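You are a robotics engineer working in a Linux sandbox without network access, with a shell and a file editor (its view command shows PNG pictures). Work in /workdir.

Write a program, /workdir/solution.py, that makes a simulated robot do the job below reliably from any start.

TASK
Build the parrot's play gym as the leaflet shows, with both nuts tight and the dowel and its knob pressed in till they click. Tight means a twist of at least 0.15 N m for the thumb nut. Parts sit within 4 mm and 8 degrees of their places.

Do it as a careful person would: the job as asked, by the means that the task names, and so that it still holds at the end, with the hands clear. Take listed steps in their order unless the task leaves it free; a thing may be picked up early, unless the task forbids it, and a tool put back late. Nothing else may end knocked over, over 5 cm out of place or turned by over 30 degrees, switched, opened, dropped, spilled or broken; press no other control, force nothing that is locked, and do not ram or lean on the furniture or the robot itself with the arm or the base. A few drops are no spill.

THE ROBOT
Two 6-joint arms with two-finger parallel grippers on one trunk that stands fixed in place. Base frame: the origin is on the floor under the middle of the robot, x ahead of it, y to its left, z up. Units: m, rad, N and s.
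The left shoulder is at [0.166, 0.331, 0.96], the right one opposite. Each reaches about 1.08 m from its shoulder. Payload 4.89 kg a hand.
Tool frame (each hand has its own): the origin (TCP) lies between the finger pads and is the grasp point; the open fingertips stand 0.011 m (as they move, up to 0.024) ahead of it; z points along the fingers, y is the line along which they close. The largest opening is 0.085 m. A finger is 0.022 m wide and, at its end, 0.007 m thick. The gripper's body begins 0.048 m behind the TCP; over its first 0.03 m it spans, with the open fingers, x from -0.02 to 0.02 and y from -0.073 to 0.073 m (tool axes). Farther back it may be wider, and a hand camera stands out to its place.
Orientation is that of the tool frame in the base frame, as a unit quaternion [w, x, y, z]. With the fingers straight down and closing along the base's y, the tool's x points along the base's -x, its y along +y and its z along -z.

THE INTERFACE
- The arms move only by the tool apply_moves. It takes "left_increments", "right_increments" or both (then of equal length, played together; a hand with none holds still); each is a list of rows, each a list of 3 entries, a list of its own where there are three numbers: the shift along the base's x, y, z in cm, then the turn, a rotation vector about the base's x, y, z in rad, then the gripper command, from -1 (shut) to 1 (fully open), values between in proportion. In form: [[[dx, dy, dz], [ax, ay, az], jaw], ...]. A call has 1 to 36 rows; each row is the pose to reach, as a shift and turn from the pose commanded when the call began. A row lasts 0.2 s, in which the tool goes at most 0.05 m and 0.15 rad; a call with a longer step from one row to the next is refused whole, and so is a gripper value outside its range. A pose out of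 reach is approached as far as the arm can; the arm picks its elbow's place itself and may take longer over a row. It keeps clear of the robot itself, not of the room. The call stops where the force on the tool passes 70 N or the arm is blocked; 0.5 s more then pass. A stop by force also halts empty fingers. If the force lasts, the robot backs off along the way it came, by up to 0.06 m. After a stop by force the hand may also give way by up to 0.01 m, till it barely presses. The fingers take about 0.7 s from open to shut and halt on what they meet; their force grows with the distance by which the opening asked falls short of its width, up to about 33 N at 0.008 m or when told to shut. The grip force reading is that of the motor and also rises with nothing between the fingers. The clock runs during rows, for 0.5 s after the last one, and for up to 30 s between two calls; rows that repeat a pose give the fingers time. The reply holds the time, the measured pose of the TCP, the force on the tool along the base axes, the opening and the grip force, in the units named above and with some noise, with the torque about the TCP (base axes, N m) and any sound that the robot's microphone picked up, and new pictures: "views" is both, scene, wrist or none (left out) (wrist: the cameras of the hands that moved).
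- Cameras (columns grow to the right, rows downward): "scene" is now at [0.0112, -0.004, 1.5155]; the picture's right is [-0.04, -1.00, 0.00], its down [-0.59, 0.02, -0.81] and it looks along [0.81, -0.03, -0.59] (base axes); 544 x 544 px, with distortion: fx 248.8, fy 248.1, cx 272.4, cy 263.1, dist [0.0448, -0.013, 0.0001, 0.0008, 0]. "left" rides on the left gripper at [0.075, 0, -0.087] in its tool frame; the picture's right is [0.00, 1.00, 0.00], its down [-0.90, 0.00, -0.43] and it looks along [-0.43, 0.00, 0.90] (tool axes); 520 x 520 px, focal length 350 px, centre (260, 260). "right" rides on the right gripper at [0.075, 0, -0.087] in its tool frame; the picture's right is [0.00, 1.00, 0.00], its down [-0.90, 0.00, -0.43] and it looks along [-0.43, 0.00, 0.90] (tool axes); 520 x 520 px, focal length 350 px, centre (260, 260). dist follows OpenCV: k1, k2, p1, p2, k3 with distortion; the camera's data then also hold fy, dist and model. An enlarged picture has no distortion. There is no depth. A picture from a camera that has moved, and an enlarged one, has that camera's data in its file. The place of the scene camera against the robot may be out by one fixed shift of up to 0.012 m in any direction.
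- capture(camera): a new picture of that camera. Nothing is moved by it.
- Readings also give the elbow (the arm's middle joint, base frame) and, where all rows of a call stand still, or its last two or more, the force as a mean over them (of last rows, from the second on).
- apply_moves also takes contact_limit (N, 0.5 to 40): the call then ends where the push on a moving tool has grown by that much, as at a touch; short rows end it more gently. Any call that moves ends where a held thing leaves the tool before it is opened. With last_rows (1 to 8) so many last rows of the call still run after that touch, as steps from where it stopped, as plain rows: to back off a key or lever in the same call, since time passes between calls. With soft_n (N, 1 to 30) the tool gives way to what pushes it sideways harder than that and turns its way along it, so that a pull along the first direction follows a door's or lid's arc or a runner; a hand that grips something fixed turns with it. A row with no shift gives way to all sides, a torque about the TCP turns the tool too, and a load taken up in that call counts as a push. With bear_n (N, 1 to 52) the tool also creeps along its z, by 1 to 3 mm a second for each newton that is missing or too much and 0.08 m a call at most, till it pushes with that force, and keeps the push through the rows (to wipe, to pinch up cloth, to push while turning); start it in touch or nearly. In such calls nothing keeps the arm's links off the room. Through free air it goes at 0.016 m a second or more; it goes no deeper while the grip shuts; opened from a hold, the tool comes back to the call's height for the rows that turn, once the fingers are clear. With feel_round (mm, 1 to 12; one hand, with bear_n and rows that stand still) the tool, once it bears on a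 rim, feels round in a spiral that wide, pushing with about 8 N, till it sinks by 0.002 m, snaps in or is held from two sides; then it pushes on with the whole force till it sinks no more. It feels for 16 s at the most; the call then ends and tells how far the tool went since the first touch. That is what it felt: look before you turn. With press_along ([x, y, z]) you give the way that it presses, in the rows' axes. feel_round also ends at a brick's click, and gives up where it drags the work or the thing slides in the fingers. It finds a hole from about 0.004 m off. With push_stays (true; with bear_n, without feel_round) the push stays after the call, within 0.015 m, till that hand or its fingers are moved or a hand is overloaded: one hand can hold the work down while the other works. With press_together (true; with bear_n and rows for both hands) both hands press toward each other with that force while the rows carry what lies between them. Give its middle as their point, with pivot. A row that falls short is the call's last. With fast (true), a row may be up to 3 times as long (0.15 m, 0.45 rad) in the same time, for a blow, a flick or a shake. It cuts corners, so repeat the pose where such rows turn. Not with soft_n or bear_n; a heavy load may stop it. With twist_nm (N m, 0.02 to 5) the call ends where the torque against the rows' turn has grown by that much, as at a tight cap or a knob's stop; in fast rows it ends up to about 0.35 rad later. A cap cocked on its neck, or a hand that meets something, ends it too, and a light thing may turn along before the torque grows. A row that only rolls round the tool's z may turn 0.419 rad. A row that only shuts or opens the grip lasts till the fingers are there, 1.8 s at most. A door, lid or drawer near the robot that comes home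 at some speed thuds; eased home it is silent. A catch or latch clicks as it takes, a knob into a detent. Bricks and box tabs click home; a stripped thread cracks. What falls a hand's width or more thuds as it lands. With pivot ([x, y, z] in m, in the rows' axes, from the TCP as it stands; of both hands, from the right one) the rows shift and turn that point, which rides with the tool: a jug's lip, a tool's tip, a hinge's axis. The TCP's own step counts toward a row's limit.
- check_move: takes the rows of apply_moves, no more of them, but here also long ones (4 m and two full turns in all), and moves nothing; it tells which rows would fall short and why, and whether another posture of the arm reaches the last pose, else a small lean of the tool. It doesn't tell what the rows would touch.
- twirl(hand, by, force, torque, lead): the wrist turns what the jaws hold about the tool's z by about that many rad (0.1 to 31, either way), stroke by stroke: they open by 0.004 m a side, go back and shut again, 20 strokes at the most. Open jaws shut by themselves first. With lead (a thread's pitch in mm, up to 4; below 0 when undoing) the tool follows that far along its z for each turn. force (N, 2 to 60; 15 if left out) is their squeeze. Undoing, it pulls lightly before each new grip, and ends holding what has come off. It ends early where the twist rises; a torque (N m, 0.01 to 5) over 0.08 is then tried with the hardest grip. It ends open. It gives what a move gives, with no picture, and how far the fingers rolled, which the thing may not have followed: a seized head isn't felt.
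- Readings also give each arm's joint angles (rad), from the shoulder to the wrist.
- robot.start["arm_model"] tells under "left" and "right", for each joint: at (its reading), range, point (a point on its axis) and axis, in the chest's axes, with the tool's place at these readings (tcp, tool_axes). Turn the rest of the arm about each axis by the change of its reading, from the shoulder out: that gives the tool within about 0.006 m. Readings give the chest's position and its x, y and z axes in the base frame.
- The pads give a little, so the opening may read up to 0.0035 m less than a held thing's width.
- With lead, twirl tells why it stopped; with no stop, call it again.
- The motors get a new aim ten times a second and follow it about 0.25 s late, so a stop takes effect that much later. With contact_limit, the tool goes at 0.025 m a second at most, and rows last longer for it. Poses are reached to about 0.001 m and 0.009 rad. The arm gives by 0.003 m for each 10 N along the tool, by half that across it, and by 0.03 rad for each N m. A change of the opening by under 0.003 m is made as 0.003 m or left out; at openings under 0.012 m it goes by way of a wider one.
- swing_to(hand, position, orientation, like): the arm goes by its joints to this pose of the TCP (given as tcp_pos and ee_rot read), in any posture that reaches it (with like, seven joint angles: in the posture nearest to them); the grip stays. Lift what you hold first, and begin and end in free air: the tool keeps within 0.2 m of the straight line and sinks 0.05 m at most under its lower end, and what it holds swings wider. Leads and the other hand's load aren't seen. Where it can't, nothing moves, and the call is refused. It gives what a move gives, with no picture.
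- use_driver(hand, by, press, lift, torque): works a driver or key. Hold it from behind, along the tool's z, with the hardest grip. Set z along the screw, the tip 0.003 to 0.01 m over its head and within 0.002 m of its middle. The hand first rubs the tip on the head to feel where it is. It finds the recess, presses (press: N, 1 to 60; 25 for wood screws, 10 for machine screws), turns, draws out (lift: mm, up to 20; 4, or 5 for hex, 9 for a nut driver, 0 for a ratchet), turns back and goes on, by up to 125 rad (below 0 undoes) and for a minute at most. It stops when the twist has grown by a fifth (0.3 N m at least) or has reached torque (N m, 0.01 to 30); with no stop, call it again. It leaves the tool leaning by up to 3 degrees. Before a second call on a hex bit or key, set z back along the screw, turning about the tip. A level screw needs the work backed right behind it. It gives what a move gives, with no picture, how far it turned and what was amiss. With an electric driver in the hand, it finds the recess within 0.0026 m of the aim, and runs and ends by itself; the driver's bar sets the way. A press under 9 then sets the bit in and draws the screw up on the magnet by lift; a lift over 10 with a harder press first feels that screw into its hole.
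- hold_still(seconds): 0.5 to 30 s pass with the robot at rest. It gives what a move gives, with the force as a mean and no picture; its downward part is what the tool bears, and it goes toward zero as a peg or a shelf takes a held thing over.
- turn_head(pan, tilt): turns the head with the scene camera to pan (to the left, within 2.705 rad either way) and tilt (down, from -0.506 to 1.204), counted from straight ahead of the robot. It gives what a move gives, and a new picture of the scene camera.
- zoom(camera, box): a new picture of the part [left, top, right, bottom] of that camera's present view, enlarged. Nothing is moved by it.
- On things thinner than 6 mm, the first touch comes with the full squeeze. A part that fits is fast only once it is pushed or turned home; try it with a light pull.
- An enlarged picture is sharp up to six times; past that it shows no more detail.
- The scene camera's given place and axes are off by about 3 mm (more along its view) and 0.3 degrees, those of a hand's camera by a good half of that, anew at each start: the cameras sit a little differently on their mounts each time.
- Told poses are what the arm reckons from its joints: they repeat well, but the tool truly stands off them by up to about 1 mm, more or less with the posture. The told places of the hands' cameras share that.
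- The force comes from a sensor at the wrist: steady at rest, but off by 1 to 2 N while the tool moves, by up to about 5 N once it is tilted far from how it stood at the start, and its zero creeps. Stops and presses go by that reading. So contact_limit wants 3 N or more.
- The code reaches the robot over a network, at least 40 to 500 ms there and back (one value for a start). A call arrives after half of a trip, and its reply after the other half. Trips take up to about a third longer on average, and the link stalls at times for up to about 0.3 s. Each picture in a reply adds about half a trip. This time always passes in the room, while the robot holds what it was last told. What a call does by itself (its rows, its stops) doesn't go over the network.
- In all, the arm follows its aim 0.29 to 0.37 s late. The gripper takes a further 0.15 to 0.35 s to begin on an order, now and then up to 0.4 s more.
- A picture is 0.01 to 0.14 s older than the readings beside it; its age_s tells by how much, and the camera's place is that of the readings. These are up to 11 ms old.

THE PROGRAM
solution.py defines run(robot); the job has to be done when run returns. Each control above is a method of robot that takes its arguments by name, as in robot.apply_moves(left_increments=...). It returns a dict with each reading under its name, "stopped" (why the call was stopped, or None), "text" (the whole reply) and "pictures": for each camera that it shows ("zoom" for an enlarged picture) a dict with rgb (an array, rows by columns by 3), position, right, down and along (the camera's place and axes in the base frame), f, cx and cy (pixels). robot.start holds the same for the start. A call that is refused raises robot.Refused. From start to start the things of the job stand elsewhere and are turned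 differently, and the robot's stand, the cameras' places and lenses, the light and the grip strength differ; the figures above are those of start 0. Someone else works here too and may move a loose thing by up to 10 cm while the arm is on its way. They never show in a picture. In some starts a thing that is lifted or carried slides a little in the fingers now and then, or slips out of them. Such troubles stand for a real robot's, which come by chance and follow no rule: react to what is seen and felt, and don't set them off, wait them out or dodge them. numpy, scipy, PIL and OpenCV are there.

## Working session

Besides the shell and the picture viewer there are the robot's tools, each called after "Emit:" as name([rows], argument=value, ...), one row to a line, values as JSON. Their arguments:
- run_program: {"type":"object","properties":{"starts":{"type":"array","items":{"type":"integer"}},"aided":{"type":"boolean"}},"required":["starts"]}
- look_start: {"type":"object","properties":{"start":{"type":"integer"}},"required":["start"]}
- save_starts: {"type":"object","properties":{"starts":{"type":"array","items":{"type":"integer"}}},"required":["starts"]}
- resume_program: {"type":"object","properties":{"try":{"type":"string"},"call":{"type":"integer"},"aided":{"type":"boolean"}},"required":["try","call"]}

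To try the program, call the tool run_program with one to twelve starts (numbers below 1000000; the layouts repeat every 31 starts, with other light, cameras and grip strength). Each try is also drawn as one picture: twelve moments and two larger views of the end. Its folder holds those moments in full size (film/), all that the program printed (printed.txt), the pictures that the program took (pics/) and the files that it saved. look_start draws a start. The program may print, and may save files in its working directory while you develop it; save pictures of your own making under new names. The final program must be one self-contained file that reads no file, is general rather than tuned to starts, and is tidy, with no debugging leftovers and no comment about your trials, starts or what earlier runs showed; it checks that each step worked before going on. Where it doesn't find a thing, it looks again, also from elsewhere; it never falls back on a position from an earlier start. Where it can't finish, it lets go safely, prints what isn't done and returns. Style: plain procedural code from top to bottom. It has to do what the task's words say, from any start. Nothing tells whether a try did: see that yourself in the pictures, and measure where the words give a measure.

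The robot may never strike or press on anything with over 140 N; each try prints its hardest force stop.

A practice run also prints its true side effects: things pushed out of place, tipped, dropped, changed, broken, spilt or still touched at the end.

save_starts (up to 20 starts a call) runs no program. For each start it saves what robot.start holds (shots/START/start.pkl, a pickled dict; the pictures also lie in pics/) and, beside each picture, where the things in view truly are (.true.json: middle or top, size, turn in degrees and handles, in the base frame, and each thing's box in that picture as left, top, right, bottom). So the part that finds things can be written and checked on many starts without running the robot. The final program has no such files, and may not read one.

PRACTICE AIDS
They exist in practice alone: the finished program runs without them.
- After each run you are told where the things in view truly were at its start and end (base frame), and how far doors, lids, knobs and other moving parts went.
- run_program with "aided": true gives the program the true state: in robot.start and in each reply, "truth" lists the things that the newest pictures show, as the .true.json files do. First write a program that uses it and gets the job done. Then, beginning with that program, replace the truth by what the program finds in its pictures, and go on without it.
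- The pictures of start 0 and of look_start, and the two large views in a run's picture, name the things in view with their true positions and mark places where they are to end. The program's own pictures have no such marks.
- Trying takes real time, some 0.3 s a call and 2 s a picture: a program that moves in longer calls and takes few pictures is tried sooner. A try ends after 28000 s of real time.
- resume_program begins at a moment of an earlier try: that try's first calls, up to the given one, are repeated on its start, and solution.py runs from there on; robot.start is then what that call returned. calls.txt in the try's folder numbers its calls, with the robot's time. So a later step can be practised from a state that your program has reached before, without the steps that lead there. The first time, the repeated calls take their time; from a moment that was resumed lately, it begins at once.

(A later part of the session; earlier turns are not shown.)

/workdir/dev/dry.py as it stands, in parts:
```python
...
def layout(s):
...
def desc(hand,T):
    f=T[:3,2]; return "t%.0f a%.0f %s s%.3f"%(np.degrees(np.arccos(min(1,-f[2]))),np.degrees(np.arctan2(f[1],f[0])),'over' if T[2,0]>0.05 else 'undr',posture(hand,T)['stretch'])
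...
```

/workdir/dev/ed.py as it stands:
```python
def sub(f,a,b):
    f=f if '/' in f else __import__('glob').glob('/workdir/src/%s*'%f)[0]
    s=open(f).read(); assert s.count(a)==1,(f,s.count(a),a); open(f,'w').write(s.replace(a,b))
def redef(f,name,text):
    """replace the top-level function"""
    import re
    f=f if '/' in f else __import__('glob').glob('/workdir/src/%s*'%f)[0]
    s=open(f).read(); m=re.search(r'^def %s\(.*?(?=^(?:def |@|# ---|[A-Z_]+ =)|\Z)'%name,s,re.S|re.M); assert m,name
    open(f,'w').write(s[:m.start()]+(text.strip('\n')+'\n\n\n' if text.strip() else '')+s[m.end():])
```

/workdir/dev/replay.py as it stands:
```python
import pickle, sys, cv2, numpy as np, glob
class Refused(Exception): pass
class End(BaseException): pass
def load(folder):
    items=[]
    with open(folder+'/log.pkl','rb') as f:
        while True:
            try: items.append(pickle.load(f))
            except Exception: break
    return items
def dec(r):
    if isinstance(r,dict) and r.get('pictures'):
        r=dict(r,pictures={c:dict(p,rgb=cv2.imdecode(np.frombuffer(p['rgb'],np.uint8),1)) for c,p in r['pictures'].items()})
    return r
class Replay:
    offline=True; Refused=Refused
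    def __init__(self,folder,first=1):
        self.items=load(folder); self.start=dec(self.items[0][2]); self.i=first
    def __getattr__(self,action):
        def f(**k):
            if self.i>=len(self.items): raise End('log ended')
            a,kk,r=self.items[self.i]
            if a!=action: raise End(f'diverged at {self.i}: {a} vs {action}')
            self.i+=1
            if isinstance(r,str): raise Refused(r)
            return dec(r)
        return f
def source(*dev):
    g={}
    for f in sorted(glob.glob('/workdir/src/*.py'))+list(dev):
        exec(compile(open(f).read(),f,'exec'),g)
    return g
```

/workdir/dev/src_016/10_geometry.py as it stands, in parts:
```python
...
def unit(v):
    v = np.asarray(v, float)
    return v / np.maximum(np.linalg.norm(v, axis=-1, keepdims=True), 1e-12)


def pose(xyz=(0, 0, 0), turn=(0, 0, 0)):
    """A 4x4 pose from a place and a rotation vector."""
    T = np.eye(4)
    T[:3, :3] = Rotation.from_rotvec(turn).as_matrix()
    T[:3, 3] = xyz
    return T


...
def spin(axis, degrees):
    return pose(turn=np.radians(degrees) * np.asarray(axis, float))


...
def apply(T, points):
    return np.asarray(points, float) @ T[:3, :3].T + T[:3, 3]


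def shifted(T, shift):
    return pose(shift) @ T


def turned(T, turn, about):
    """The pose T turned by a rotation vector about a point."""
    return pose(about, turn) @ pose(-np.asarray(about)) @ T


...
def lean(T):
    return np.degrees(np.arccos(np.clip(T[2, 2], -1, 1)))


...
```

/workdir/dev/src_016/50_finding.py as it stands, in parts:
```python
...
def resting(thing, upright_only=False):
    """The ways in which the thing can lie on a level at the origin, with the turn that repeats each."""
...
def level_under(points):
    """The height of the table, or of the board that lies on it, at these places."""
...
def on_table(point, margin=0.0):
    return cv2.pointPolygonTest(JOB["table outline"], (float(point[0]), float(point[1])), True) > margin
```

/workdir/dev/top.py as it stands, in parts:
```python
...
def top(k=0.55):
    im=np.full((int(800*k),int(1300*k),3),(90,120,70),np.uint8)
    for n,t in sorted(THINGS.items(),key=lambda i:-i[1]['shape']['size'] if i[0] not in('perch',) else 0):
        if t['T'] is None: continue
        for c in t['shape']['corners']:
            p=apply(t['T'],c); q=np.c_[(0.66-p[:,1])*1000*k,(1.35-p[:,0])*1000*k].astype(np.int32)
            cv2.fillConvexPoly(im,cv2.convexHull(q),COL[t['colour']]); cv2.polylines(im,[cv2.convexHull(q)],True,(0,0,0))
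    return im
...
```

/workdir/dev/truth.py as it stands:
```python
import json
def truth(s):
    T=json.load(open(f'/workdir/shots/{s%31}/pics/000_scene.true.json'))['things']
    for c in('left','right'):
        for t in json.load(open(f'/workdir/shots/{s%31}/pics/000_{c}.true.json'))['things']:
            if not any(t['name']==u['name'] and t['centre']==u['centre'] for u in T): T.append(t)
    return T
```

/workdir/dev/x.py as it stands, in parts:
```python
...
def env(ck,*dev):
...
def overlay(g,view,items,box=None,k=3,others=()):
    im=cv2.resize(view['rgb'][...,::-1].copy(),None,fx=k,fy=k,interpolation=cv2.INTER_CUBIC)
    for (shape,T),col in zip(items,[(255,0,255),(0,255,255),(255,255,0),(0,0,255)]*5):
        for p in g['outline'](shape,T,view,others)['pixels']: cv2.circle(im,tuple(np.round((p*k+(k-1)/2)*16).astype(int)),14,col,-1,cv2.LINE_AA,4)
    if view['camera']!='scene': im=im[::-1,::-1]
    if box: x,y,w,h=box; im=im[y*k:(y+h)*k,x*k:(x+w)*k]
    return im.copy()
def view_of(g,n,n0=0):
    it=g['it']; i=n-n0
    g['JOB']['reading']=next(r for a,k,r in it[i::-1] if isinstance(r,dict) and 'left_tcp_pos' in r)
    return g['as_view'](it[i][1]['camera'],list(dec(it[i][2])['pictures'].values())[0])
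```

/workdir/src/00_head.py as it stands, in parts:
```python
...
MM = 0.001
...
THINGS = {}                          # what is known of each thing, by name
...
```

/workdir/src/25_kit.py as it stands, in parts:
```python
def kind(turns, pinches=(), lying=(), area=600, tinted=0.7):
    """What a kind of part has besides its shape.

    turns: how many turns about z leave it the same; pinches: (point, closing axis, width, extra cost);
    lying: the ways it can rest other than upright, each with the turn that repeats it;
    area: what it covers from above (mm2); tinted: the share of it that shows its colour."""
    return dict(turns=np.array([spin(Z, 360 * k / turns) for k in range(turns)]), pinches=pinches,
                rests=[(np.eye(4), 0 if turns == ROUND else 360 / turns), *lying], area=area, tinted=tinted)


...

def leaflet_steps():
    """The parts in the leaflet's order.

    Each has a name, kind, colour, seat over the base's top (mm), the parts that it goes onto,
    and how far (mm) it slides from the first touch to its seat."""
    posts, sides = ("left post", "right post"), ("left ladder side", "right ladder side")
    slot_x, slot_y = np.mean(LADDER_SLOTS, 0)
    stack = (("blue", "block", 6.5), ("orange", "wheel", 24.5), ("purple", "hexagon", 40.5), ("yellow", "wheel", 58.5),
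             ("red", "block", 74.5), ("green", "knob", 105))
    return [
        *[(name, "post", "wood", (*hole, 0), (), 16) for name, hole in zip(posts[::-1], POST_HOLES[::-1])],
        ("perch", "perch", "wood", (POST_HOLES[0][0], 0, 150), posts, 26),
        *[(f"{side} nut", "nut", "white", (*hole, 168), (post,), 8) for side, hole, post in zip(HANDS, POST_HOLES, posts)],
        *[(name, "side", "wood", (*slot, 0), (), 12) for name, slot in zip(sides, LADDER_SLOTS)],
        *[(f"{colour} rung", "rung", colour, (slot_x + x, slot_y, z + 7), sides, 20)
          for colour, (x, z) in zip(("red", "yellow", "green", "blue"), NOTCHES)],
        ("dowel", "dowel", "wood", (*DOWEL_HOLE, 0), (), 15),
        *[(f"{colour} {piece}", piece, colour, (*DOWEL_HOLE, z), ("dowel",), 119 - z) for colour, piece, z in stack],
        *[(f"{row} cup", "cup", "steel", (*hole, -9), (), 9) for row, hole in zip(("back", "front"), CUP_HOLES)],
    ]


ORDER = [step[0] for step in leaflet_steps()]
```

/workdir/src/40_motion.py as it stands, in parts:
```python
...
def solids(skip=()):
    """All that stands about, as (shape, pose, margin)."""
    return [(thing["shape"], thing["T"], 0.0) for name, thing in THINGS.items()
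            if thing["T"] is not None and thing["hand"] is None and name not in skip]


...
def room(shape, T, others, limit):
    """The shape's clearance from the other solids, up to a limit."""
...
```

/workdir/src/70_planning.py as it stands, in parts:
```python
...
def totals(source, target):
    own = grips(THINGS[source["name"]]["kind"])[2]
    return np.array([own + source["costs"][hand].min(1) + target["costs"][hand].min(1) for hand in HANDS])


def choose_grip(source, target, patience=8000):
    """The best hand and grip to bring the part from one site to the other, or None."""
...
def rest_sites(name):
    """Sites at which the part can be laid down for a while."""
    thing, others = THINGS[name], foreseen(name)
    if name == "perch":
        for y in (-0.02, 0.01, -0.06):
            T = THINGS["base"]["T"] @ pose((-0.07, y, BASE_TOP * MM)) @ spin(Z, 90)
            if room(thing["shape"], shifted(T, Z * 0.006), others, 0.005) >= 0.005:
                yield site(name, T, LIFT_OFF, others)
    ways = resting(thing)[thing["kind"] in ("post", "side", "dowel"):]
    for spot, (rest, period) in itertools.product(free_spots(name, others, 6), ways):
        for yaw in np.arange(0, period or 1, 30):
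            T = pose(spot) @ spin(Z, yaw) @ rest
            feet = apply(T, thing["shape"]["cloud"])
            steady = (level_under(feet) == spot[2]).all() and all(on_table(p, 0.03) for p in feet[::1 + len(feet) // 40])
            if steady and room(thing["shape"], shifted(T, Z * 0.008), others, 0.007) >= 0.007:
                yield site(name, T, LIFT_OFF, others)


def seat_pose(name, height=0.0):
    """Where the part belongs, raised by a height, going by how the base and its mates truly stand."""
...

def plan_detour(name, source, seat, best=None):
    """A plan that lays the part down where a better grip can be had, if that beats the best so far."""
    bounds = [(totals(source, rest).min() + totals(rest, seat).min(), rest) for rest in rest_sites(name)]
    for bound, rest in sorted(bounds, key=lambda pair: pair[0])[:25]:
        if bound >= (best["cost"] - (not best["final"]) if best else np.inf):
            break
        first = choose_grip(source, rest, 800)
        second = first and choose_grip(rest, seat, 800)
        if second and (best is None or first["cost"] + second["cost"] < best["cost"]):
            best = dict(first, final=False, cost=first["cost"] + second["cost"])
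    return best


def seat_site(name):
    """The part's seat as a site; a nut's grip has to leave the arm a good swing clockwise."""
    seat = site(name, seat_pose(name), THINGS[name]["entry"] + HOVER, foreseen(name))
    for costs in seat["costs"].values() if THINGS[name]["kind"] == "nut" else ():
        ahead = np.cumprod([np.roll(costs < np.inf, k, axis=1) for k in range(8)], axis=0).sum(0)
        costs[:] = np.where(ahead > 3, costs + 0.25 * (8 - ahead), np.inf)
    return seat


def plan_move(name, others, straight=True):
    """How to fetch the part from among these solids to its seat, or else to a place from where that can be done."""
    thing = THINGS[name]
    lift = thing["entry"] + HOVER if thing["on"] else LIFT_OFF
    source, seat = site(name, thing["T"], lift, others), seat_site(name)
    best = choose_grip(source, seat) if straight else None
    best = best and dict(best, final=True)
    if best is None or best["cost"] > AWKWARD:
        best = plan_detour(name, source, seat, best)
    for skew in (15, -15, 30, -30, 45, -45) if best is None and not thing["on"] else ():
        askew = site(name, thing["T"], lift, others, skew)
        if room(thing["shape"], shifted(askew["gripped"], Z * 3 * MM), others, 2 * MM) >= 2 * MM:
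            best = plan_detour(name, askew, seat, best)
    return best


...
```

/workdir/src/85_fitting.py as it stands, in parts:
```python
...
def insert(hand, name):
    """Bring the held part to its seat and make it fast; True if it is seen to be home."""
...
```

```bash
cd /workdir && for r in 014_start0 015_start0 016_start2 017_start5 017_start7 018_start2; do echo "== $r"; grep -e "mate dowel" -e "threaded" -e "plan blue block" -e "plan dowel" -e snap -e "feel_round" runs/$r/trace.txt | awk '/plan dowel/{f=1} f' | cut -c1-135 | head -22; done
```

```text
== 014_start0
[279 702s] plan dowel left c1.2 t10 a-4 undr s0.689 -> t10 a-14 undr s0.742  grip [ -1.   0. 112.] (1s)
[296 741s] plan blue block right c2.8 t30 a35 undr s0.523 -> t30 a91 undr s0.751  grip [ 0. -3. 29.] (0s)
[310 796s]  bear 12 {'feel_round': 4} d(2.7 1.1 0.1 | 0.1 -0.2 0.3) F[ 0.1 -3.   7.1] T[-0.05 -0.19 -0.14] o31.9 short 14.4
[325 836s]  bear 12 {'feel_round': 4} d(-2.1 0.4 -8.8 | -0.3 -0.6 0.0) F[-0.3 -0.5 -0.1] T[ 0.07 -0.05  0.01] o35.2 short 2.8
== 015_start0
[279 701s] plan dowel left c3.4 t30 a-4 undr s0.599 -> t30 a1 undr s0.667  grip [-10.  -0.  39.] (2s)
[293 740s]   text: heard: snap
[306 777s] plan blue block right c2.8 t30 a35 undr s0.523 -> t30 a91 undr s0.750  grip [-0. -3. 29.] (0s)
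[314 793s]  mate dowel d(-0.4 0.0 0.0 | 0.0 -0.8 -0.0) lean 0.84
[316 796s]  mate dowel d(0.0 0.0 0.0 | 0.0 -0.3 -0.0) lean 1.18
[319 819s]  bear 12 {'feel_round': 4} d(-0.7 0.4 -0.2 | 0.1 0.2 -0.5) F[ 0.7 -0.8  9.3] T[-0.04 -0.07 -0.04] o31.9 short 112.5
[322 822s]  mate dowel d(0.1 0.0 0.0 | -0.2 0.3 -0.0) lean 0.92
[324 824s]  mate dowel d(-0.1 0.2 0.0 | -0.0 -0.1 -0.0) lean 1.04
[327 847s]  bear 12 {'feel_round': 4} d(-0.4 0.0 -0.1 | 0.1 0.1 -0.1) F[ 0.2 -0.8  8.9] T[ 0.07 -0.12 -0.09] o31.9 short 112.0
[330 849s]  mate dowel d(0.2 0.1 0.0 | -0.2 0.0 -0.0) lean 1.08
[332 852s]  mate dowel d(-0.0 0.1 0.0 | 0.0 -0.0 -0.0) lean 1.10
[335 875s]  bear 12 {'feel_round': 4} d(-0.8 0.2 -0.1 | -0.3 0.1 0.1) F[ 0.4 -1.   7.8] T[ 0.03 -0.13 -0.11] o31.9 short 112.0
[338 878s]  mate dowel d(0.1 0.0 0.0 | 0.0 0.2 0.0) lean 0.87
[340 880s]  mate dowel d(-0.1 0.2 0.0 | -0.0 -0.1 -0.0) lean 0.93
[343 903s]  bear 12 {'feel_round': 4} d(-0.8 -0.2 0.0 | 0.2 -0.1 -0.1) F[-0.2 -0.9  9.4] T[-0.01 -0.07 -0.1 ] o31.9 short 111.9
== 016_start2
[160 412s] plan dowel left c3.3 t30 a-8 undr s0.668 -> t30 a-7 undr s0.700  grip [-10.   0.  39.] (1s)
[172 448s]   text: heard: snap
[178 458s] plan blue block right c2.6 t30 a3 undr s0.552 -> t30 a83 undr s0.684  grip [ 0. -3. 29.] (1s)
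[204 530s]  mate dowel d(-0.1 0.2 -0.0 | -0.1 1.0 0.0) lean 1.02
[206 533s]  mate dowel d(-0.0 0.1 -0.0 | 0.2 -0.9 -0.0) lean 0.21
[223 577s]  mate dowel d(0.0 0.0 0.0 | 2.3 2.7 0.0) lean 3.56
[228 604s]  bear 12 {'feel_round': 4} d(-0.5 -0.1 -0.1 | -0.3 0.2 0.1) F[-1.6 -1.2  7.4] T[ 0.09 -0.14  0.13] o34.5 short 77.3
[233 610s]  mate dowel d(0.0 -0.0 -0.0 | -2.0 -2.6 0.0) lean 0.25
[235 613s]  mate dowel d(0.0 -0.0 0.0 | 2.7 3.5 0.0) lean 4.24
[237 616s]  mate dowel d(0.1 0.1 -0.0 | -0.3 -0.5 -0.0) lean 3.61
[240 640s]  bear 12 {'feel_round': 4} d(-0.9 -0.3 0.0 | 0.2 -0.5 -0.5) F[ 0.3 -0.8  7.5] T[ 0.06 -0.1   0.09] o34.5 short 77.2
[245 646s]  mate dowel d(-0.0 -0.0 -0.0 | -2.3 -3.3 -0.0) lean 0.49
[247 650s]  mate dowel d(0.0 0.0 0.0 | 2.7 3.5 0.0) lean 4.03
[249 653s]  mate dowel d(0.0 0.0 -0.0 | -0.3 -0.5 -0.0) lean 3.49
[252 677s]  bear 12 {'feel_round': 4} d(-0.7 -0.2 0.0 | -0.1 0.0 -0.1) F[ 0.  -1.1  8.1] T[ 0.03 -0.15  0.07] o34.5 short 77.3
[256 681s]  mate dowel d(-0.0 -0.0 -0.0 | -2.5 -3.0 0.0) lean 0.46
[258 685s]  mate dowel d(0.0 -0.0 0.0 | 2.7 3.5 0.0) lean 3.96
[263 712s]  bear 12 {'feel_round': 4} d(-0.4 0.3 0.0 | 0.1 -0.0 0.1) F[-0.3 -1.1  7.5] T[-0.09 -0.17  0.07] o34.5 short 77.2
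== 017_start5
[319 890s] plan dowel left c2.4 t30 a-12 undr s0.657 -> t30 a0 undr s0.665  grip [-10.   0.  39.] (2s)
[342 952s]   text: heard: snap
[347 958s] plan blue block right c2.7 t30 a-0 undr s0.511 -> t30 a90 undr s0.650  grip [ 0. -3. 29.] (0s)
[355 976s]  mate dowel d(-0.1 -0.2 0.0 | 0.6 0.2 0.0) lean 0.65
[371 1007s]  threaded True calls 14 F[-1.5 -0.3 -1. ] T[ 0.16 -0.16 -0.12] o32.0 short 88.2 of 112.5
[383 1040s]  mate dowel d(0.0 -0.0 -0.0 | 0.3 -0.6 -0.0) lean 0.65
[386 1048s]  threaded True calls 1 F[-0.7  0.  -0.3] T[-0.03 -0.12 -0.02] o37.6 short 84.0 of 94.5
[398 1078s]  mate dowel d(-0.0 -0.0 0.0 | 0.4 -0.7 0.0) lean 0.79
[402 1086s]  threaded True calls 2 F[-0.8  0.2 -1. ] T[ 0.04 -0.15 -0.04] o34.8 short 51.1 of 78.5
[417 1127s]  threaded True calls 1 F[-0.7 -0.6 -0.8] T[ 0.12 -0.13 -0.02] o38.0 short 48.7 of 60.5
[432 1163s]  threaded True calls 1 F[-0.3 -0.5 -0.7] T[ 0.09 -0.06 -0.03] o32.0 short 33.2 of 44.5
[447 1192s]  threaded True calls 1 F[ 1.1 -0.4 -1.1] T[ 0.09  0.01 -0.01] o23.6 short 8.6 of 14.0
== 017_start7
[371 881s] plan dowel left c2.4 t30 a-9 undr s0.591 -> t30 a-3 undr s0.652  grip [-10.   0.  39.] (2s)
[383 911s]   text: heard: snap
[387 916s] plan blue block right c2.7 t20 a-11 undr s0.506 -> t20 a87 undr s0.747  grip [ 0. -7. 28.] (0s)
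[396 937s]  mate dowel d(-0.3 -0.2 0.0 | 0.7 -0.9 0.0) lean 1.10
[400 945s]  threaded True calls 2 F[ 0.7  0.2 -1.2] T[0.02 0.06 0.04] o32.1 short 83.7 of 112.5
[414 977s]  mate dowel d(-0.0 0.0 0.0 | 0.5 -0.7 0.0) lean 0.83
[417 984s]  threaded True calls 1 F[-0.6 -0.4 -0.5] T[ 0.04 -0.1   0.07] o37.5 short 83.1 of 94.5
[429 1011s]  mate dowel d(-0.0 0.1 -0.0 | 0.4 -0.5 -0.0) lean 0.69
[433 1019s]  threaded True calls 2 F[-1.3 -0.1 -0.7] T[ 0.01 -0.2   0.02] o34.3 short 55.0 of 78.5
[448 1053s]  threaded True calls 1 F[-1.  -0.4 -0.6] T[ 0.02 -0.14  0.02] o38.1 short 49.3 of 60.5
[463 1084s]  threaded True calls 1 F[-0.2  0.4 -0.6] T[-0.08 -0.03 -0.01] o32.1 short 33.6 of 44.5
[483 1120s]  threaded True calls 5 F[-0.6  0.9  0.9] T[-0.1  -0.1  -0.02] o23.5 short 0.2 of 14.0
== 018_start2
[375 1103s] plan dowel left c2.4 t30 a-8 undr s0.668 -> t30 a-8 undr s0.698  grip [-10.  -0.  39.] (1s)
[390 1144s]   text: heard: snap
[396 1152s] plan blue block right c2.6 t30 a3 undr s0.552 -> t30 a82 undr s0.682  grip [ 0. -3. 29.] (0s)
[405 1177s]  mate dowel d(-0.0 0.0 0.0 | 4.0 -0.3 -0.0) lean 4.00
[438 1246s]  threaded False calls 31 F[-0.1  1.5 -2.8] T[ 0.01 -0.09 -0.02] o32.0 short 117.6 of 112.5
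[441 1249s]  mate dowel d(0.0 -0.0 -0.0 | -1.0 0.1 0.0) lean 3.00
[473 1316s]  threaded False calls 30 F[ 0.   1.9 -2.6] T[-0.07 -0.05 -0.04] o32.0 short 116.5 of 112.5
[476 1319s]  mate dowel d(-0.1 0.0 0.0 | 1.0 -0.4 -0.0) lean 4.00
[508 1386s]  threaded False calls 30 F[ 0.8  1.3 -2.9] T[0.03 0.05 0.02] o32.0 short 116.6 of 112.5
[511 1389s]  mate dowel d(0.1 -0.0 0.0 | 0.0 0.2 -0.0) lean 4.00
[546 1461s]  threaded False calls 33 F[ 0.5  1.5 -1.8] T[-0.06  0.01 -0.01] o32.0 short 115.4 of 112.5
```

```bash
cd /workdir && ls runs/018_start2/ck runs/016_start2/ck && python - <<'E'
import sys; sys.path.insert(0,'dev')
from x import *
ims=[]
for ck,ns in (('runs/018_start2/ck/396.pkl',(396,405,407)),('runs/016_start2/ck/214.pkl',(178,223,225))):
    import os
    if not os.path.exists(ck):
        d=os.path.dirname(ck); ck=d+'/'+sorted(os.listdir(d),key=lambda s:int(s[:-4]))[-1]
    g=env(ck); row=[]
    for n in ns:
        try: v=view_of(g,n)
        except Exception as e: print(n,e); row.append(np.zeros((520,520,3),np.uint8)); continue
        T=g['seat_pose']('dowel'); c=g['project'](v,g['apply'](T,[0,0,0.085]))[0]; c=519-c
        x,y=np.clip(c-87,0,346).astype(int)
        row.append(cv2.resize(overlay(g,v,[(g['THINGS']['dowel']['shape'],T)],(x,y,174,174),3),(520,520)))
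    ims.append(np.hstack(row))
cv2.imwrite('dev/a.png',np.vstack(ims))
E
```

```text
runs/016_start2/ck:
104.pkl
118.pkl
132.pkl
146.pkl
160.pkl
178.pkl
194.pkl
213.pkl
264.pkl
28.pkl
44.pkl
58.pkl
73.pkl
88.pkl

runs/018_start2/ck:
200.pkl
28.pkl
287.pkl
302.pkl
319.pkl
333.pkl
347.pkl
361.pkl
375.pkl
396.pkl
45.pkl
546.pkl
59.pkl
74.pkl
```

View /workdir/dev/a.png

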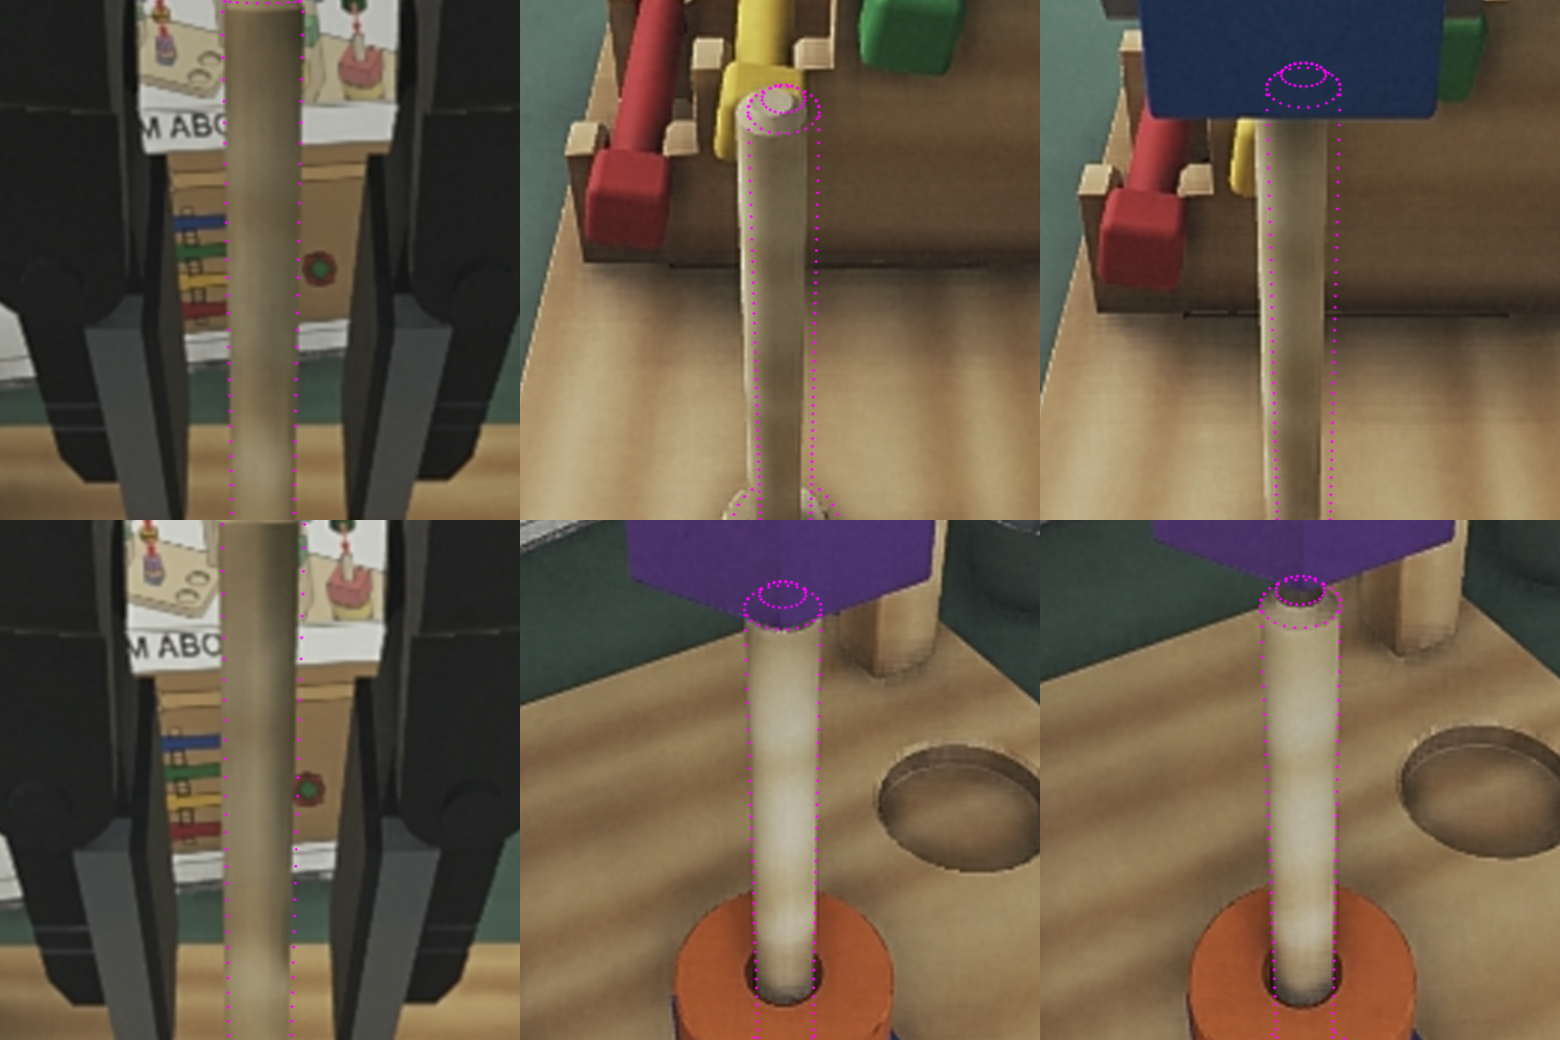

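```bash
cd /workdir && cat dev/dry.py dev/build.py dev/top.py; cp -r src dev/src_018
```

```text
"""Kinematic dry run of the planner on true layouts."""
import sys,time,pickle; sys.path.insert(0,'dev')
from replay import *
from truth import truth
g=source('dev/rec.py'); globals().update(g); _p=g['_p']
NM={'play gym base':'base','long perch':'perch','blue chew block':'blue block','red chew block':'red block','purple chew block':'purple hexagon','orange chew wheel':'orange wheel','yellow chew wheel':'yellow wheel'}
def put_tool(hand,T):
    q=Rotation.from_matrix(T[:3,:3]).as_quat()
    JOB['reading'][hand+'_tcp_pos']=T[:3,3]; JOB['reading'][hand+'_ee_rot']=q[[3,0,1,2]]
def layout(s):
    class R: start=pickle.load(open(f'shots/{s%31}/start.pkl','rb'))
    set_up(R)
    for h in HANDS: put_tool(h,PARKED[h])
    tr=truth(s); cups=['back cup','front cup']; nuts=['left nut','right nut']
    for t in tr:
        n=NM.get(t['name'],t['name'])
        if n=='feed cup': n=cups.pop(0) if cups else None
        if n and 'nut' in n: n=nuts.pop(0) if nuts else None
        if n in THINGS and n!='dowel':
            sh=THINGS[n]['shape']; THINGS[n]['T']=pose([*t['centre'][:2],0.74-sh['low'][2]])@spin(Z,t['yaw']+90)
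    posts=sorted([t for t in tr if t['name']=='perch post'],key=lambda t:t['centre'][0])
    yaw=np.degrees(np.arctan2(*(np.array(posts[1]['centre'])-posts[0]['centre'])[1::-1]))
    R_=pose([*posts[0]['centre'][:2],0.74])@spin(Z,yaw)@pose([0.035,-0.068,0])
    THINGS['rack'].update(T=R_,shape=shapes()['rack'])
    for n,p in RACK_PLACES.items(): THINGS[n].update(T=R_@pose(np.array([*p,RACK_TOP])*MM),on='rack')
    JOB['table outline']=np.array([(0.575,-0.62),(1.33,-0.62),(1.33,0.64),(0.575,0.64)],np.float32); JOB['right end']=-0.77
    b=THINGS['base']['T']
    add_thing('leaflet','leaflet','white',make_shape([slab([(-6,0),(-6,8),(150,275),(260,275),(260,0)],(-218,218),[0,2,1])],spacing=50,mesh=15))
    THINGS['leaflet']['T'],JOB['table outline']=pickle.load(open('dev/leaf.pkl','rb'))[s]; JOB['right end']=JOB['table outline'][:,1].min()-0.15
    rng=np.random.default_rng(s)
    for n,t in THINGS.items():
        while t['T'] is None:
            T=pose([rng.uniform(0.66,1.05),rng.uniform(-0.45,-0.1),0.74-t['shape']['low'][2]])
            if room(t['shape'],T,solids(),0.016)>=0.016 and level_under(T[:3,3])<0.741: t['T']=T
    a,b=THINGS['left nut'],THINGS['right nut']
    if a['T'][1,3]<b['T'][1,3]: a['T'],b['T']=b['T'],a['T']
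def desc(hand,T):
    f=T[:3,2]; return "t%.0f a%.0f %s s%.3f"%(np.degrees(np.arccos(min(1,-f[2]))),np.degrees(np.arctan2(f[1],f[0])),'over' if T[2,0]>0.05 else 'undr',posture(hand,T)['stretch'])
if __name__=='__main__':
  verbose='-v' in sys.argv
  for s in [int(a) for a in sys.argv[1:] if a!='-v']:
    layout(s); out=[]; t00=time.time()
    for name in ORDER:
        if not THINGS[name]['on']:
            t0=time.time(); p=plan_early(name)
            if p:
                out.append('EARLY %s %.1f %s'%(name,p['cost'],_p(p['target']['T']))); THINGS[name]['T']=p['target']['T']
    out.append('%.0fs'%(time.time()-t00))
    for name,*_ in leaflet_steps():
        th=THINGS[name]
        for k in range(3):
            t0=time.time()
            p=plan_move(name,solids([name]))
            if p is None: out.append('FAIL '+name); break
            p['T']=p['target']['T']
            if verbose: print(f"{name:18s} {p['hand']:5s} cost {p['cost']:.1f} {desc(p['hand'],p['take'])} -> {desc(p['hand'],p['leave'])} {'' if p['final'] else 'STAGE '+_p(p['T'])} grip {(inverse(p['T'])@p['leave'])[:3,3]*1000//1} {time.time()-t0:.1f}s")
            if not p['final']: out.append('stage %s %.1f'%(name,p['cost']))
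            elif p['cost']>6.5: out.append('%s %.1f'%(name,p['cost']))
            th.update(T=p['T'],on=None)
            if p['final']: break
        th.update(T=seat_pose(name),on='base',done=True)
    print(s,_p(THINGS['base']['T']),'%.0fs'%(time.time()-t00),out,flush=True)
"""build.py [dev file ...] : writes solution.py from src/, with dev files appended."""
import glob, sys
text = "".join(open(f).read() for f in sorted(glob.glob('/workdir/src/*.py'))).rstrip() + "\n"
for f in sys.argv[1:]:
    text += "\n\n" + open(f).read()
open('/workdir/solution.py', 'w').write(text)
compile(text, 'solution.py', 'exec')
print(text.count("\n"), "lines")
"""top.py start... : layouts from above"""
import sys; sys.path.insert(0,'dev')
sys.argv=[sys.argv[0]]+sys.argv[1:]
from dry import *
import dry
COL={'red':(0,0,220),'yellow':(0,220,220),'green':(0,150,0),'blue':(220,60,0),'purple':(160,0,130),'orange':(0,130,255),'wood':(110,170,210),'white':(255,255,255),'steel':(130,130,130)}
def top(k=0.55):
    im=np.full((int(800*k),int(1300*k),3),(90,120,70),np.uint8)
    for n,t in sorted(THINGS.items(),key=lambda i:-i[1]['shape']['size'] if i[0] not in('perch',) else 0):
        if t['T'] is None: continue
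        for c in t['shape']['corners']:
            p=apply(t['T'],c); q=np.c_[(0.66-p[:,1])*1000*k,(1.35-p[:,0])*1000*k].astype(np.int32)
            cv2.fillConvexPoly(im,cv2.convexHull(q),COL[t['colour']]); cv2.polylines(im,[cv2.convexHull(q)],True,(0,0,0))
    return im
if __name__=='__main__':
    ims=[]
    for s in map(int,sys.argv[1:]):
        layout(s); im=top(); cv2.putText(im,str(s),(5,20),0,0.7,(0,0,255),2); ims.append(im)
    if len(ims)%2: ims.append(ims[0]*0)
    cv2.imwrite('dev/a.png',np.vstack([np.hstack(ims[i:i+2]) for i in range(0,len(ims),2)]))
```

```bash
cd /workdir && python - <<'E'
import sys; sys.path.insert(0,'dev')
from ed import *
s=open('src/25_kit.py').read()
a=s.index('def kind('); b=s.index('def leaflet_steps')
s=s[:a]+'''def kind(turns, pinches=(), lying=(), area=600, tinted=0.7, flip=None):
    """What a kind of part has besides its shape.

    turns: how many turns about z leave it the same; flip: the height (mm) about which it can be turned over as well;
    pinches: (point, closing axis, width, extra cost); lying: the ways it can rest other than upright, each with the
    turn that repeats it; area: what it covers from above (mm2); tinted: the share of it that shows its colour."""
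    flips = [np.eye(4)] + ([] if flip is None else [pose(2 * flip * MM * Z) @ spin(X, 180)])
    return dict(turns=np.array([spin(Z, 360 * k / turns) @ over for over in flips for k in range(turns)]),
                rests=[(np.eye(4), 0 if turns == ROUND else 360 / turns), *lying], pinches=pinches, area=area, tinted=tinted)


def bar_pinches(places, rolls, z, width):
    return [((0, y, z), np.array([np.cos(roll), 0, s * np.sin(roll)]), width, abs(y) / 80 + roll)
            for y in places for roll in np.radians(rolls) for s in ((1, -1) if roll else (1,))]


def pinches_at(heights, closing, width):
    """Pinches across a small part: the first is the best, the others are for when it has fallen awkwardly."""
    return [((0, 0, z), closing, width, 1.5 * (z != heights[0])) for z in heights]


ROUND = 24
ON_SIDE, ON_EDGE, UPSIDE_DOWN = (spin(Y, 90), 360), (spin(Y, 90), 180), (spin(X, 180), 0)
KINDS = {
    "base": kind(1, area=64000),
    "rack": kind(1, area=30000),
    "post": kind(4, [((0, 0, z), Y, 22, z / 300) for z in (60, 80, 100, 120, 138)], [ON_SIDE], 3000),
    "perch": kind(2, bar_pinches((0, -60, 60), (0, 7, 13, 22, 32, 73), 9, 18), [ON_EDGE], 5500, flip=9),
    "nut": kind(ROUND, pinches_at((10, 5, 15), Y, 28), [UPSIDE_DOWN, ON_SIDE], tinted=0.4),
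    "side": kind(1, [((x, 0, z), s * Y, 12, abs(x) / 100) for s in (1, -1)
                     for x, z in ((48, 95), (16, 70), (0, 45), (-16, 43), (32, 80))]
                 + [((48, y, 107), s * X, 32, 3) for s in (1, -1) for y in (3, -3)],
                 [(spin(X, 90), 360), (spin(X, -90), 360)], 1500),
    "rung": kind(2, bar_pinches((0,), (0, 7, 13, 22), 0, 14), area=1800),
    "dowel": kind(ROUND, [((0, 0, z), Y, 10, z / 25) for z in (15, 22, 35, 55, 80, 105)], [(spin(Y, 93), 360)], 900),
    "block": kind(4, pinches_at((9, 15), Y, 31.8), [ON_EDGE], 1000, flip=9),
    "hexagon": kind(6, pinches_at((9, 15), X, 34.3) + [((0, 0, 9), Y, 39.6, 3)], [ON_EDGE], 1000, flip=9),
    "wheel": kind(ROUND, pinches_at((9, 15), Y, 38), [ON_EDGE], 1000, flip=8),
    "knob": kind(ROUND, pinches_at((9, 16), Y, 24), [ON_SIDE], 450),
    "cup": kind(ROUND, [((0, 0, 35), Y, 49.8, 0), ((0, 0, 6), Y, 43.8, 2)], [UPSIDE_DOWN, (spin(Y, 85), 360)], 1900, 0.25),
}
STOPS = {"nut": 5.5, "dowel": 8, "knob": 1.5}    # how far over its seat a part stops before it is turned or pressed


'''+s[b:]
open('src/25_kit.py','w').write(s)
sub('70','''    ways = resting(thing)[thing["kind"] in ("post", "side", "dowel"):]
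''','''    ways = resting(thing)[1:] if thing["kind"] in ("post", "dowel") else [
        way for way in resting(thing, thing["kind"] == "side") if lean(way[0]) < lean(thing["T"]) + 45]
''')
redef('70','plan_detour','''
def plan_detour(name, source, seat, best=None):
    """A plan that lays the part down where a better grip can be had, if that beats the best so far."""
    bounds = [(totals(source, rest).min() + totals(rest, seat).min(), rest) for rest in rest_sites(name)]
    for bound, rest in sorted(bounds, key=lambda pair: pair[0])[:25]:
        if bound >= (best["cost"] - (not best["final"]) if best else np.inf):
            break
        first = choose_grip(source, rest, 800)
        second = first and choose_grip(rest, seat, 800)
        if second and (best is None or first["cost"] + second["cost"] < best["cost"]):
            best = dict(first, final=False, cost=first["cost"] + second["cost"])
    return best


def plan_shift(name, source):
    """A plan that lays the part down in the open and as near to upright as can be, to go on from there."""
    def bound(rest):
        return totals(source, rest).min() + lean(rest["T"]) / 15

    for rest in sorted(rest_sites(name), key=bound)[:25]:
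        plan = choose_grip(source, rest, 800)
        if plan:
            return dict(plan, final=False)
    return None
''')
sub('70','''            best = plan_detour(name, askew, seat, best)
    return best
''','''            best = plan_detour(name, askew, seat, best)
    return best or (plan_shift(name, source) if thing["fell"] else None)
''')
E
cat > dev/drop.py <<'E'
"""drop.py seed count [kinds] : does the planner get fallen parts to their seats?"""
from dry import *
def fallen(name,rng,way=None):
    th=THINGS[name]; ways=resting(th)[th['kind'] in('post','side','dowel'):]
    a,b=th['T'][:3,3],seat_pose(name)[:3,3]
    for _ in range(300):
        k=rng.integers(len(ways)) if way is None else way%len(ways)
        p=a+(b-a)*rng.uniform()+rng.normal(0,0.03,3); p[2]=0.74
        yaw=rng.uniform(0,360) if th['kind']!='perch' else rng.normal(0,20)
        T=pose(p)@spin(Z,yaw)@ways[k][0]; skin=th['shape']['skin']
        best=None
        for ax in ([Z] if th['shape']['size']<0.05 else [np.cross(Z,unit((T[:3,:3]@(th['shape']['high']-th['shape']['low']>0.105))*[1,1,0]))]):
            for tilt in ([0] if ax is Z else np.arange(-24,25,1.0)):
                U=turned(T,ax*np.radians(tilt),p); c=apply(U,skin); U=shifted(U,Z*(level_under(c)-c[:,2]).max())
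                h=apply(U,th['shape']['middle'])[2]
                if best is None or h<best[0]-1e-5: best=h,U,tilt
        T=best[1]
        if th['shape']['size']<0.05 and np.ptp(level_under(apply(T,skin)))>0: continue
        if room(th['shape'],T,solids([name,'base','rack']),0.002)>=0.002 and on_table(p,0.04): return T,k,best[2]
if __name__=='__main__':
  rng=np.random.default_rng(int(sys.argv[1])); kinds=sys.argv[3:] or ['post','perch','nut','side','rung','dowel','block','hexagon','wheel','knob','cup']
  for i in range(int(sys.argv[2])):
    kind_=kinds[i%len(kinds)]; s=int(rng.integers(20)); layout(s)
    name=rng.choice([n for n in ORDER if THINGS[n]['kind']==kind_])
    for n in ORDER[:ORDER.index(name)]: THINGS[n].update(T=seat_pose(n),on='base',done=True)
    T,k,tilt=fallen(name,rng); th=THINGS[name]; th.update(T=T,on=None,fell=True); out=[]; t0=time.time()
    for _ in range(4):
        p=plan_move(name,solids([name]))
        if p is None: out.append('FAIL'); pickle.dump((s,name,th['T']),open('dev/fail_%s_%s.pkl'%(sys.argv[1],i),'wb')); break
        out.append('%s c%.1f %s>%s%s'%(p['hand'][0],p['cost'],desc(p['hand'],p['take'])[:3],desc(p['hand'],p['leave'])[:3],'' if p['final'] else ' l%.0f'%lean(p['target']['T'])))
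        th['T']=p['target']['T']
        if p['final']: break
    else: out.append('LOOP')
    print(i,s,name,(apply(T,th['shape']['middle'])*1000).round(),'l%.0f'%lean(T),'tilt',tilt,'|',' ; '.join(out),'%.0fs'%(time.time()-t0),flush=True)
E
export OMP_NUM_THREADS=1; (timeout 560 python dev/drop.py 1 33 > /tmp/d1.txt 2>&1 &) ; timeout 560 python dev/drop.py 2 33 > /tmp/d2.txt 2>&1; sleep 5; cat /tmp/d1.txt /tmp/d2.txt
```

```text
0 9 left post [978. 194. 776.] l90 tilt 0.0 | l c4.5 t40>t50 3s
1 5 perch [781. -37. 777.] l90 tilt 0.0 | l c6.4 t17>t73 6s
2 16 left nut [1002.  -63.  748.] l180 tilt 0 | r c14.5 t50>t40 l90 ; l c6.2 t30>t60 7s
3 15 right ladder side [828. 254. 771.] l90 tilt 0.0 | FAIL 3s
4 1 red rung [754. 252. 750.] l0 tilt 0.0 | l c1.1 t0 >t0  1s
5 6 dowel [867. 202. 769.] l88 tilt -5.0 | l c7.2 t12>t7  l93 ; r c5.1 t53>t40 4s
6 9 red block [710.  13. 749.] l0 tilt 0 | l c2.2 t10>t10 3s
7 0 purple hexagon [850.  -7. 774.] l0 tilt 0 | r c4.1 t20>t20 10s
8 18 yellow wheel [ 882. -121.  773.] l0 tilt 0 | r c3.4 t10>t10 28s
9 15 green knob [ 872. -354.  752.] l90 tilt 0 | r c5.2 t0 >t0  l90 ; r c3.9 t20>t70 1s
10 8 back cup [876. -70. 783.] l180 tilt 0 | r c8.9 t60>t35 l85 ; r c3.7 t35>t50 1s
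11 17 right post [947. -86. 776.] l90 tilt 0.0 | r c4.4 t50>t40 3s
12 9 perch [780.  58. 766.] l6 tilt -6.0 | l c2.9 t32>t32 3s
13 8 right nut [ 985. -195.  748.] l0 tilt 0 | r c4.4 t30>t30 0s
14 14 right ladder side [882.  94. 771.] l90 tilt 0.0 | r c8.7 t60>t30 l0 ; l c0.8 t10>t10 2s
15 15 yellow rung [731. 284. 750.] l0 tilt 0.0 | l c1.1 t0 >t0  0s
16 17 dowel [942. -32. 773.] l95 tilt 2.0 | FAIL 6s
17 18 red block [736. -69. 756.] l90 tilt 0 | l c4.8 t30>t60 1s
18 12 purple hexagon [711. -83. 749.] l0 tilt 0 | r c3.2 t20>t20 5s
19 15 yellow wheel [ 737. -132.  748.] l0 tilt 0 | l c2.0 t0 >t0  14s
20 19 green knob [ 842. -190.  752.] l90 tilt 0 | r c4.3 t20>t70 0s
21 12 back cup [ 988. -128.  758.] l0 tilt 0 | r c2.2 t30>t30 0s
22 5 right post [929. -72. 776.] l90 tilt 0.0 | l c7.3 t30>t30 l90 ; r c4.2 t30>t60 16s
23 16 perch [850.  47. 774.] l0 tilt 0.0 | r c5.2 t31>t31 1s
24 6 left nut [ 834. -311.  754.] l90 tilt 0 | r c8.5 t15>t0  l90 ; l c6.1 t30>t60 9s
25 9 left ladder side [911. 218. 771.] l90 tilt 0.0 | FAIL 2s
26 18 yellow rung [740. 141. 750.] l0 tilt 0.0 | r c1.0 t0 >t0  0s
27 12 dowel [832.  62. 774.] l93 tilt 0.0 | l c6.3 t63>t30 5s
28 8 blue block [795.   5. 781.] l90 tilt 0 | r c5.7 t60>t30 2s
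29 5 purple hexagon [ 732. -372.  757.] l90 tilt 0 | r c8.0 t40>t50 9s
30 4 yellow wheel [796. -15. 773.] l0 tilt 0 | l c2.5 t0 >t0  19s
31 14 green knob [ 895. -129.  752.] l90 tilt 0 | r c5.5 t20>t70 0s
32 14 front cup [ 760. -145.  758.] l0 tilt 0 | r c1.7 t0 >t0  0s
0 16 right post [853. 203. 775.] l88 tilt -2.0 | l c3.3 t38>t50 0s
1 19 perch [730. -12. 749.] l0 tilt 0.0 | l c4.0 t21>t21 2s
2 14 left nut [ 981. -185.  748.] l0 tilt 0 | r c5.2 t20>t20 l0 ; l c3.4 t20>t20 1s
3 9 left ladder side [852. 282. 770.] l89 tilt -2.0 | l c8.9 t19>t70 l0 ; l c0.9 t10>t10 3s
4 10 red rung [703. 217. 764.] l15 tilt 15.0 | l c1.0 t15>t0  1s
5 16 dowel [920. 298. 768.] l95 tilt 2.0 | l c7.4 t5 >t7  l93 ; r c5.0 t53>t40 8s
6 6 red block [876.  -6. 774.] l0 tilt 0 | FAIL 52s
7 7 purple hexagon [ 884. -134.  757.] l90 tilt 0 | r c8.4 t40>t50 7s
8 3 orange wheel [853. -87. 748.] l0 tilt 0 | l c3.5 t30>t30 5s
9 1 green knob [ 861. -125.  752.] l90 tilt 0 | r c4.5 t20>t70 0s
10 19 front cup [ 837. -283.  758.] l0 tilt 0 | r c1.7 t0 >t0  0s
11 0 right post [946.  65. 776.] l90 tilt 0.0 | l c4.5 t30>t60 2s
12 0 perch [757.  27. 762.] l5 tilt -5.0 | l c2.2 t22>t24 0s
13 0 right nut [ 905. -273.  748.] l0 tilt 0 | r c5.0 t30>t30 1s
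14 9 right ladder side [886. 310. 771.] l90 tilt 0.0 | l c7.8 t30>t60 l0 ; l c0.9 t10>t10 0s
15 11 blue rung [794. 389. 750.] l0 tilt 0.0 | l c2.4 t13>t13 0s
16 2 dowel [923. 122. 770.] l98 tilt 5.0 | l c8.9 t30>t7  l93 ; r c5.0 t63>t30 10s
17 14 blue block [837. -49. 781.] l90 tilt 0 | r c5.5 t60>t30 2s
18 4 purple hexagon [ 811. -208.  749.] l0 tilt 0 | r c3.2 t20>t20 3s
19 3 yellow wheel [763. -93. 759.] l90 tilt 0 | r c5.1 t20>t70 10s
20 13 green knob [ 861. -443.  753.] l0 tilt 0 | r c1.4 t10>t10 0s
21 3 front cup [ 920. -376.  758.] l0 tilt 0 | r c1.7 t10>t10 0s
22 14 left post [949. 413. 772.] l90 tilt 0.0 | FAIL 14s
23 4 perch [822.  82. 774.] l0 tilt 0.0 | l c4.1 t7 >t7  2s
24 7 right nut [ 985. -348.  748.] l0 tilt 0 | r c4.3 t30>t30 0s
25 13 left ladder side [801. 187. 771.] l90 tilt 0.0 | l c8.2 t20>t70 l0 ; l c0.9 t10>t10 1s
26 4 green rung [794. 429. 762.] l13 tilt 13.0 | l c1.7 t3 >t10 3s
27 15 dowel [893. 232. 771.] l91 tilt -2.0 | l c7.9 t9 >t7  l93 ; l c5.0 t53>t40 12s
28 18 red block [ 670. -154.  756.] l90 tilt 0 | r c4.5 t30>t60 1s
29 16 purple hexagon [ 791. -120.  782.] l90 tilt 0 | r c8.5 t20>t70 10s
30 17 yellow wheel [ 718. -212.  759.] l90 tilt 0 | r c5.0 t30>t60 9s
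31 17 green knob [ 842. -150.  778.] l0 tilt 0 | r c2.5 t0 >t0  2s
32 0 front cup [ 880. -234.  763.] l85 tilt 0 | r c3.7 t35>t50 0s
```

```bash
cd /workdir && cat > dev/showfail.py <<'E'
from top import *
import top as tp
def restore(f):
    s,name,T=pickle.load(open(f,'rb')); layout(s)
    for n in ORDER[:ORDER.index(name)]: THINGS[n].update(T=seat_pose(n),on='base',done=True)
    THINGS[name].update(T=T,on=None,fell=True); return name
if __name__=='__main__':
    ims=[]
    for f in sys.argv[1:]:
        name=restore(f); th=THINGS[name]; im=tp.top(0.8); k=0.8
        for c in th['shape']['corners']:
            p=apply(th['T'],c); q=np.c_[(0.66-p[:,1])*1000*k,(1.35-p[:,0])*1000*k].astype(np.int32); cv2.polylines(im,[cv2.convexHull(q)],True,(255,0,255),2)
        im=im[170:600,80:680].copy(); cv2.putText(im,f[9:-4]+' '+name,(5,20),0,0.7,(0,0,255),2); ims.append(im)
    while len(ims)%3: ims.append(ims[0]*0)
    cv2.imwrite('dev/a.png',np.vstack([np.hstack(ims[i:i+3]) for i in range(0,len(ims),3)]))
E
python - <<'E'
import sys,pickle; sys.path.insert(0,'/workdir/dev')
import os; os.chdir('/workdir')
from dry import *
layout(15); pickle.dump((15,'green rung',THINGS['green rung']['T']),open('dev/fail_0_15.pkl','wb'))
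E
python dev/showfail.py dev/fail_*.pkl
```

```text
(no output)
```

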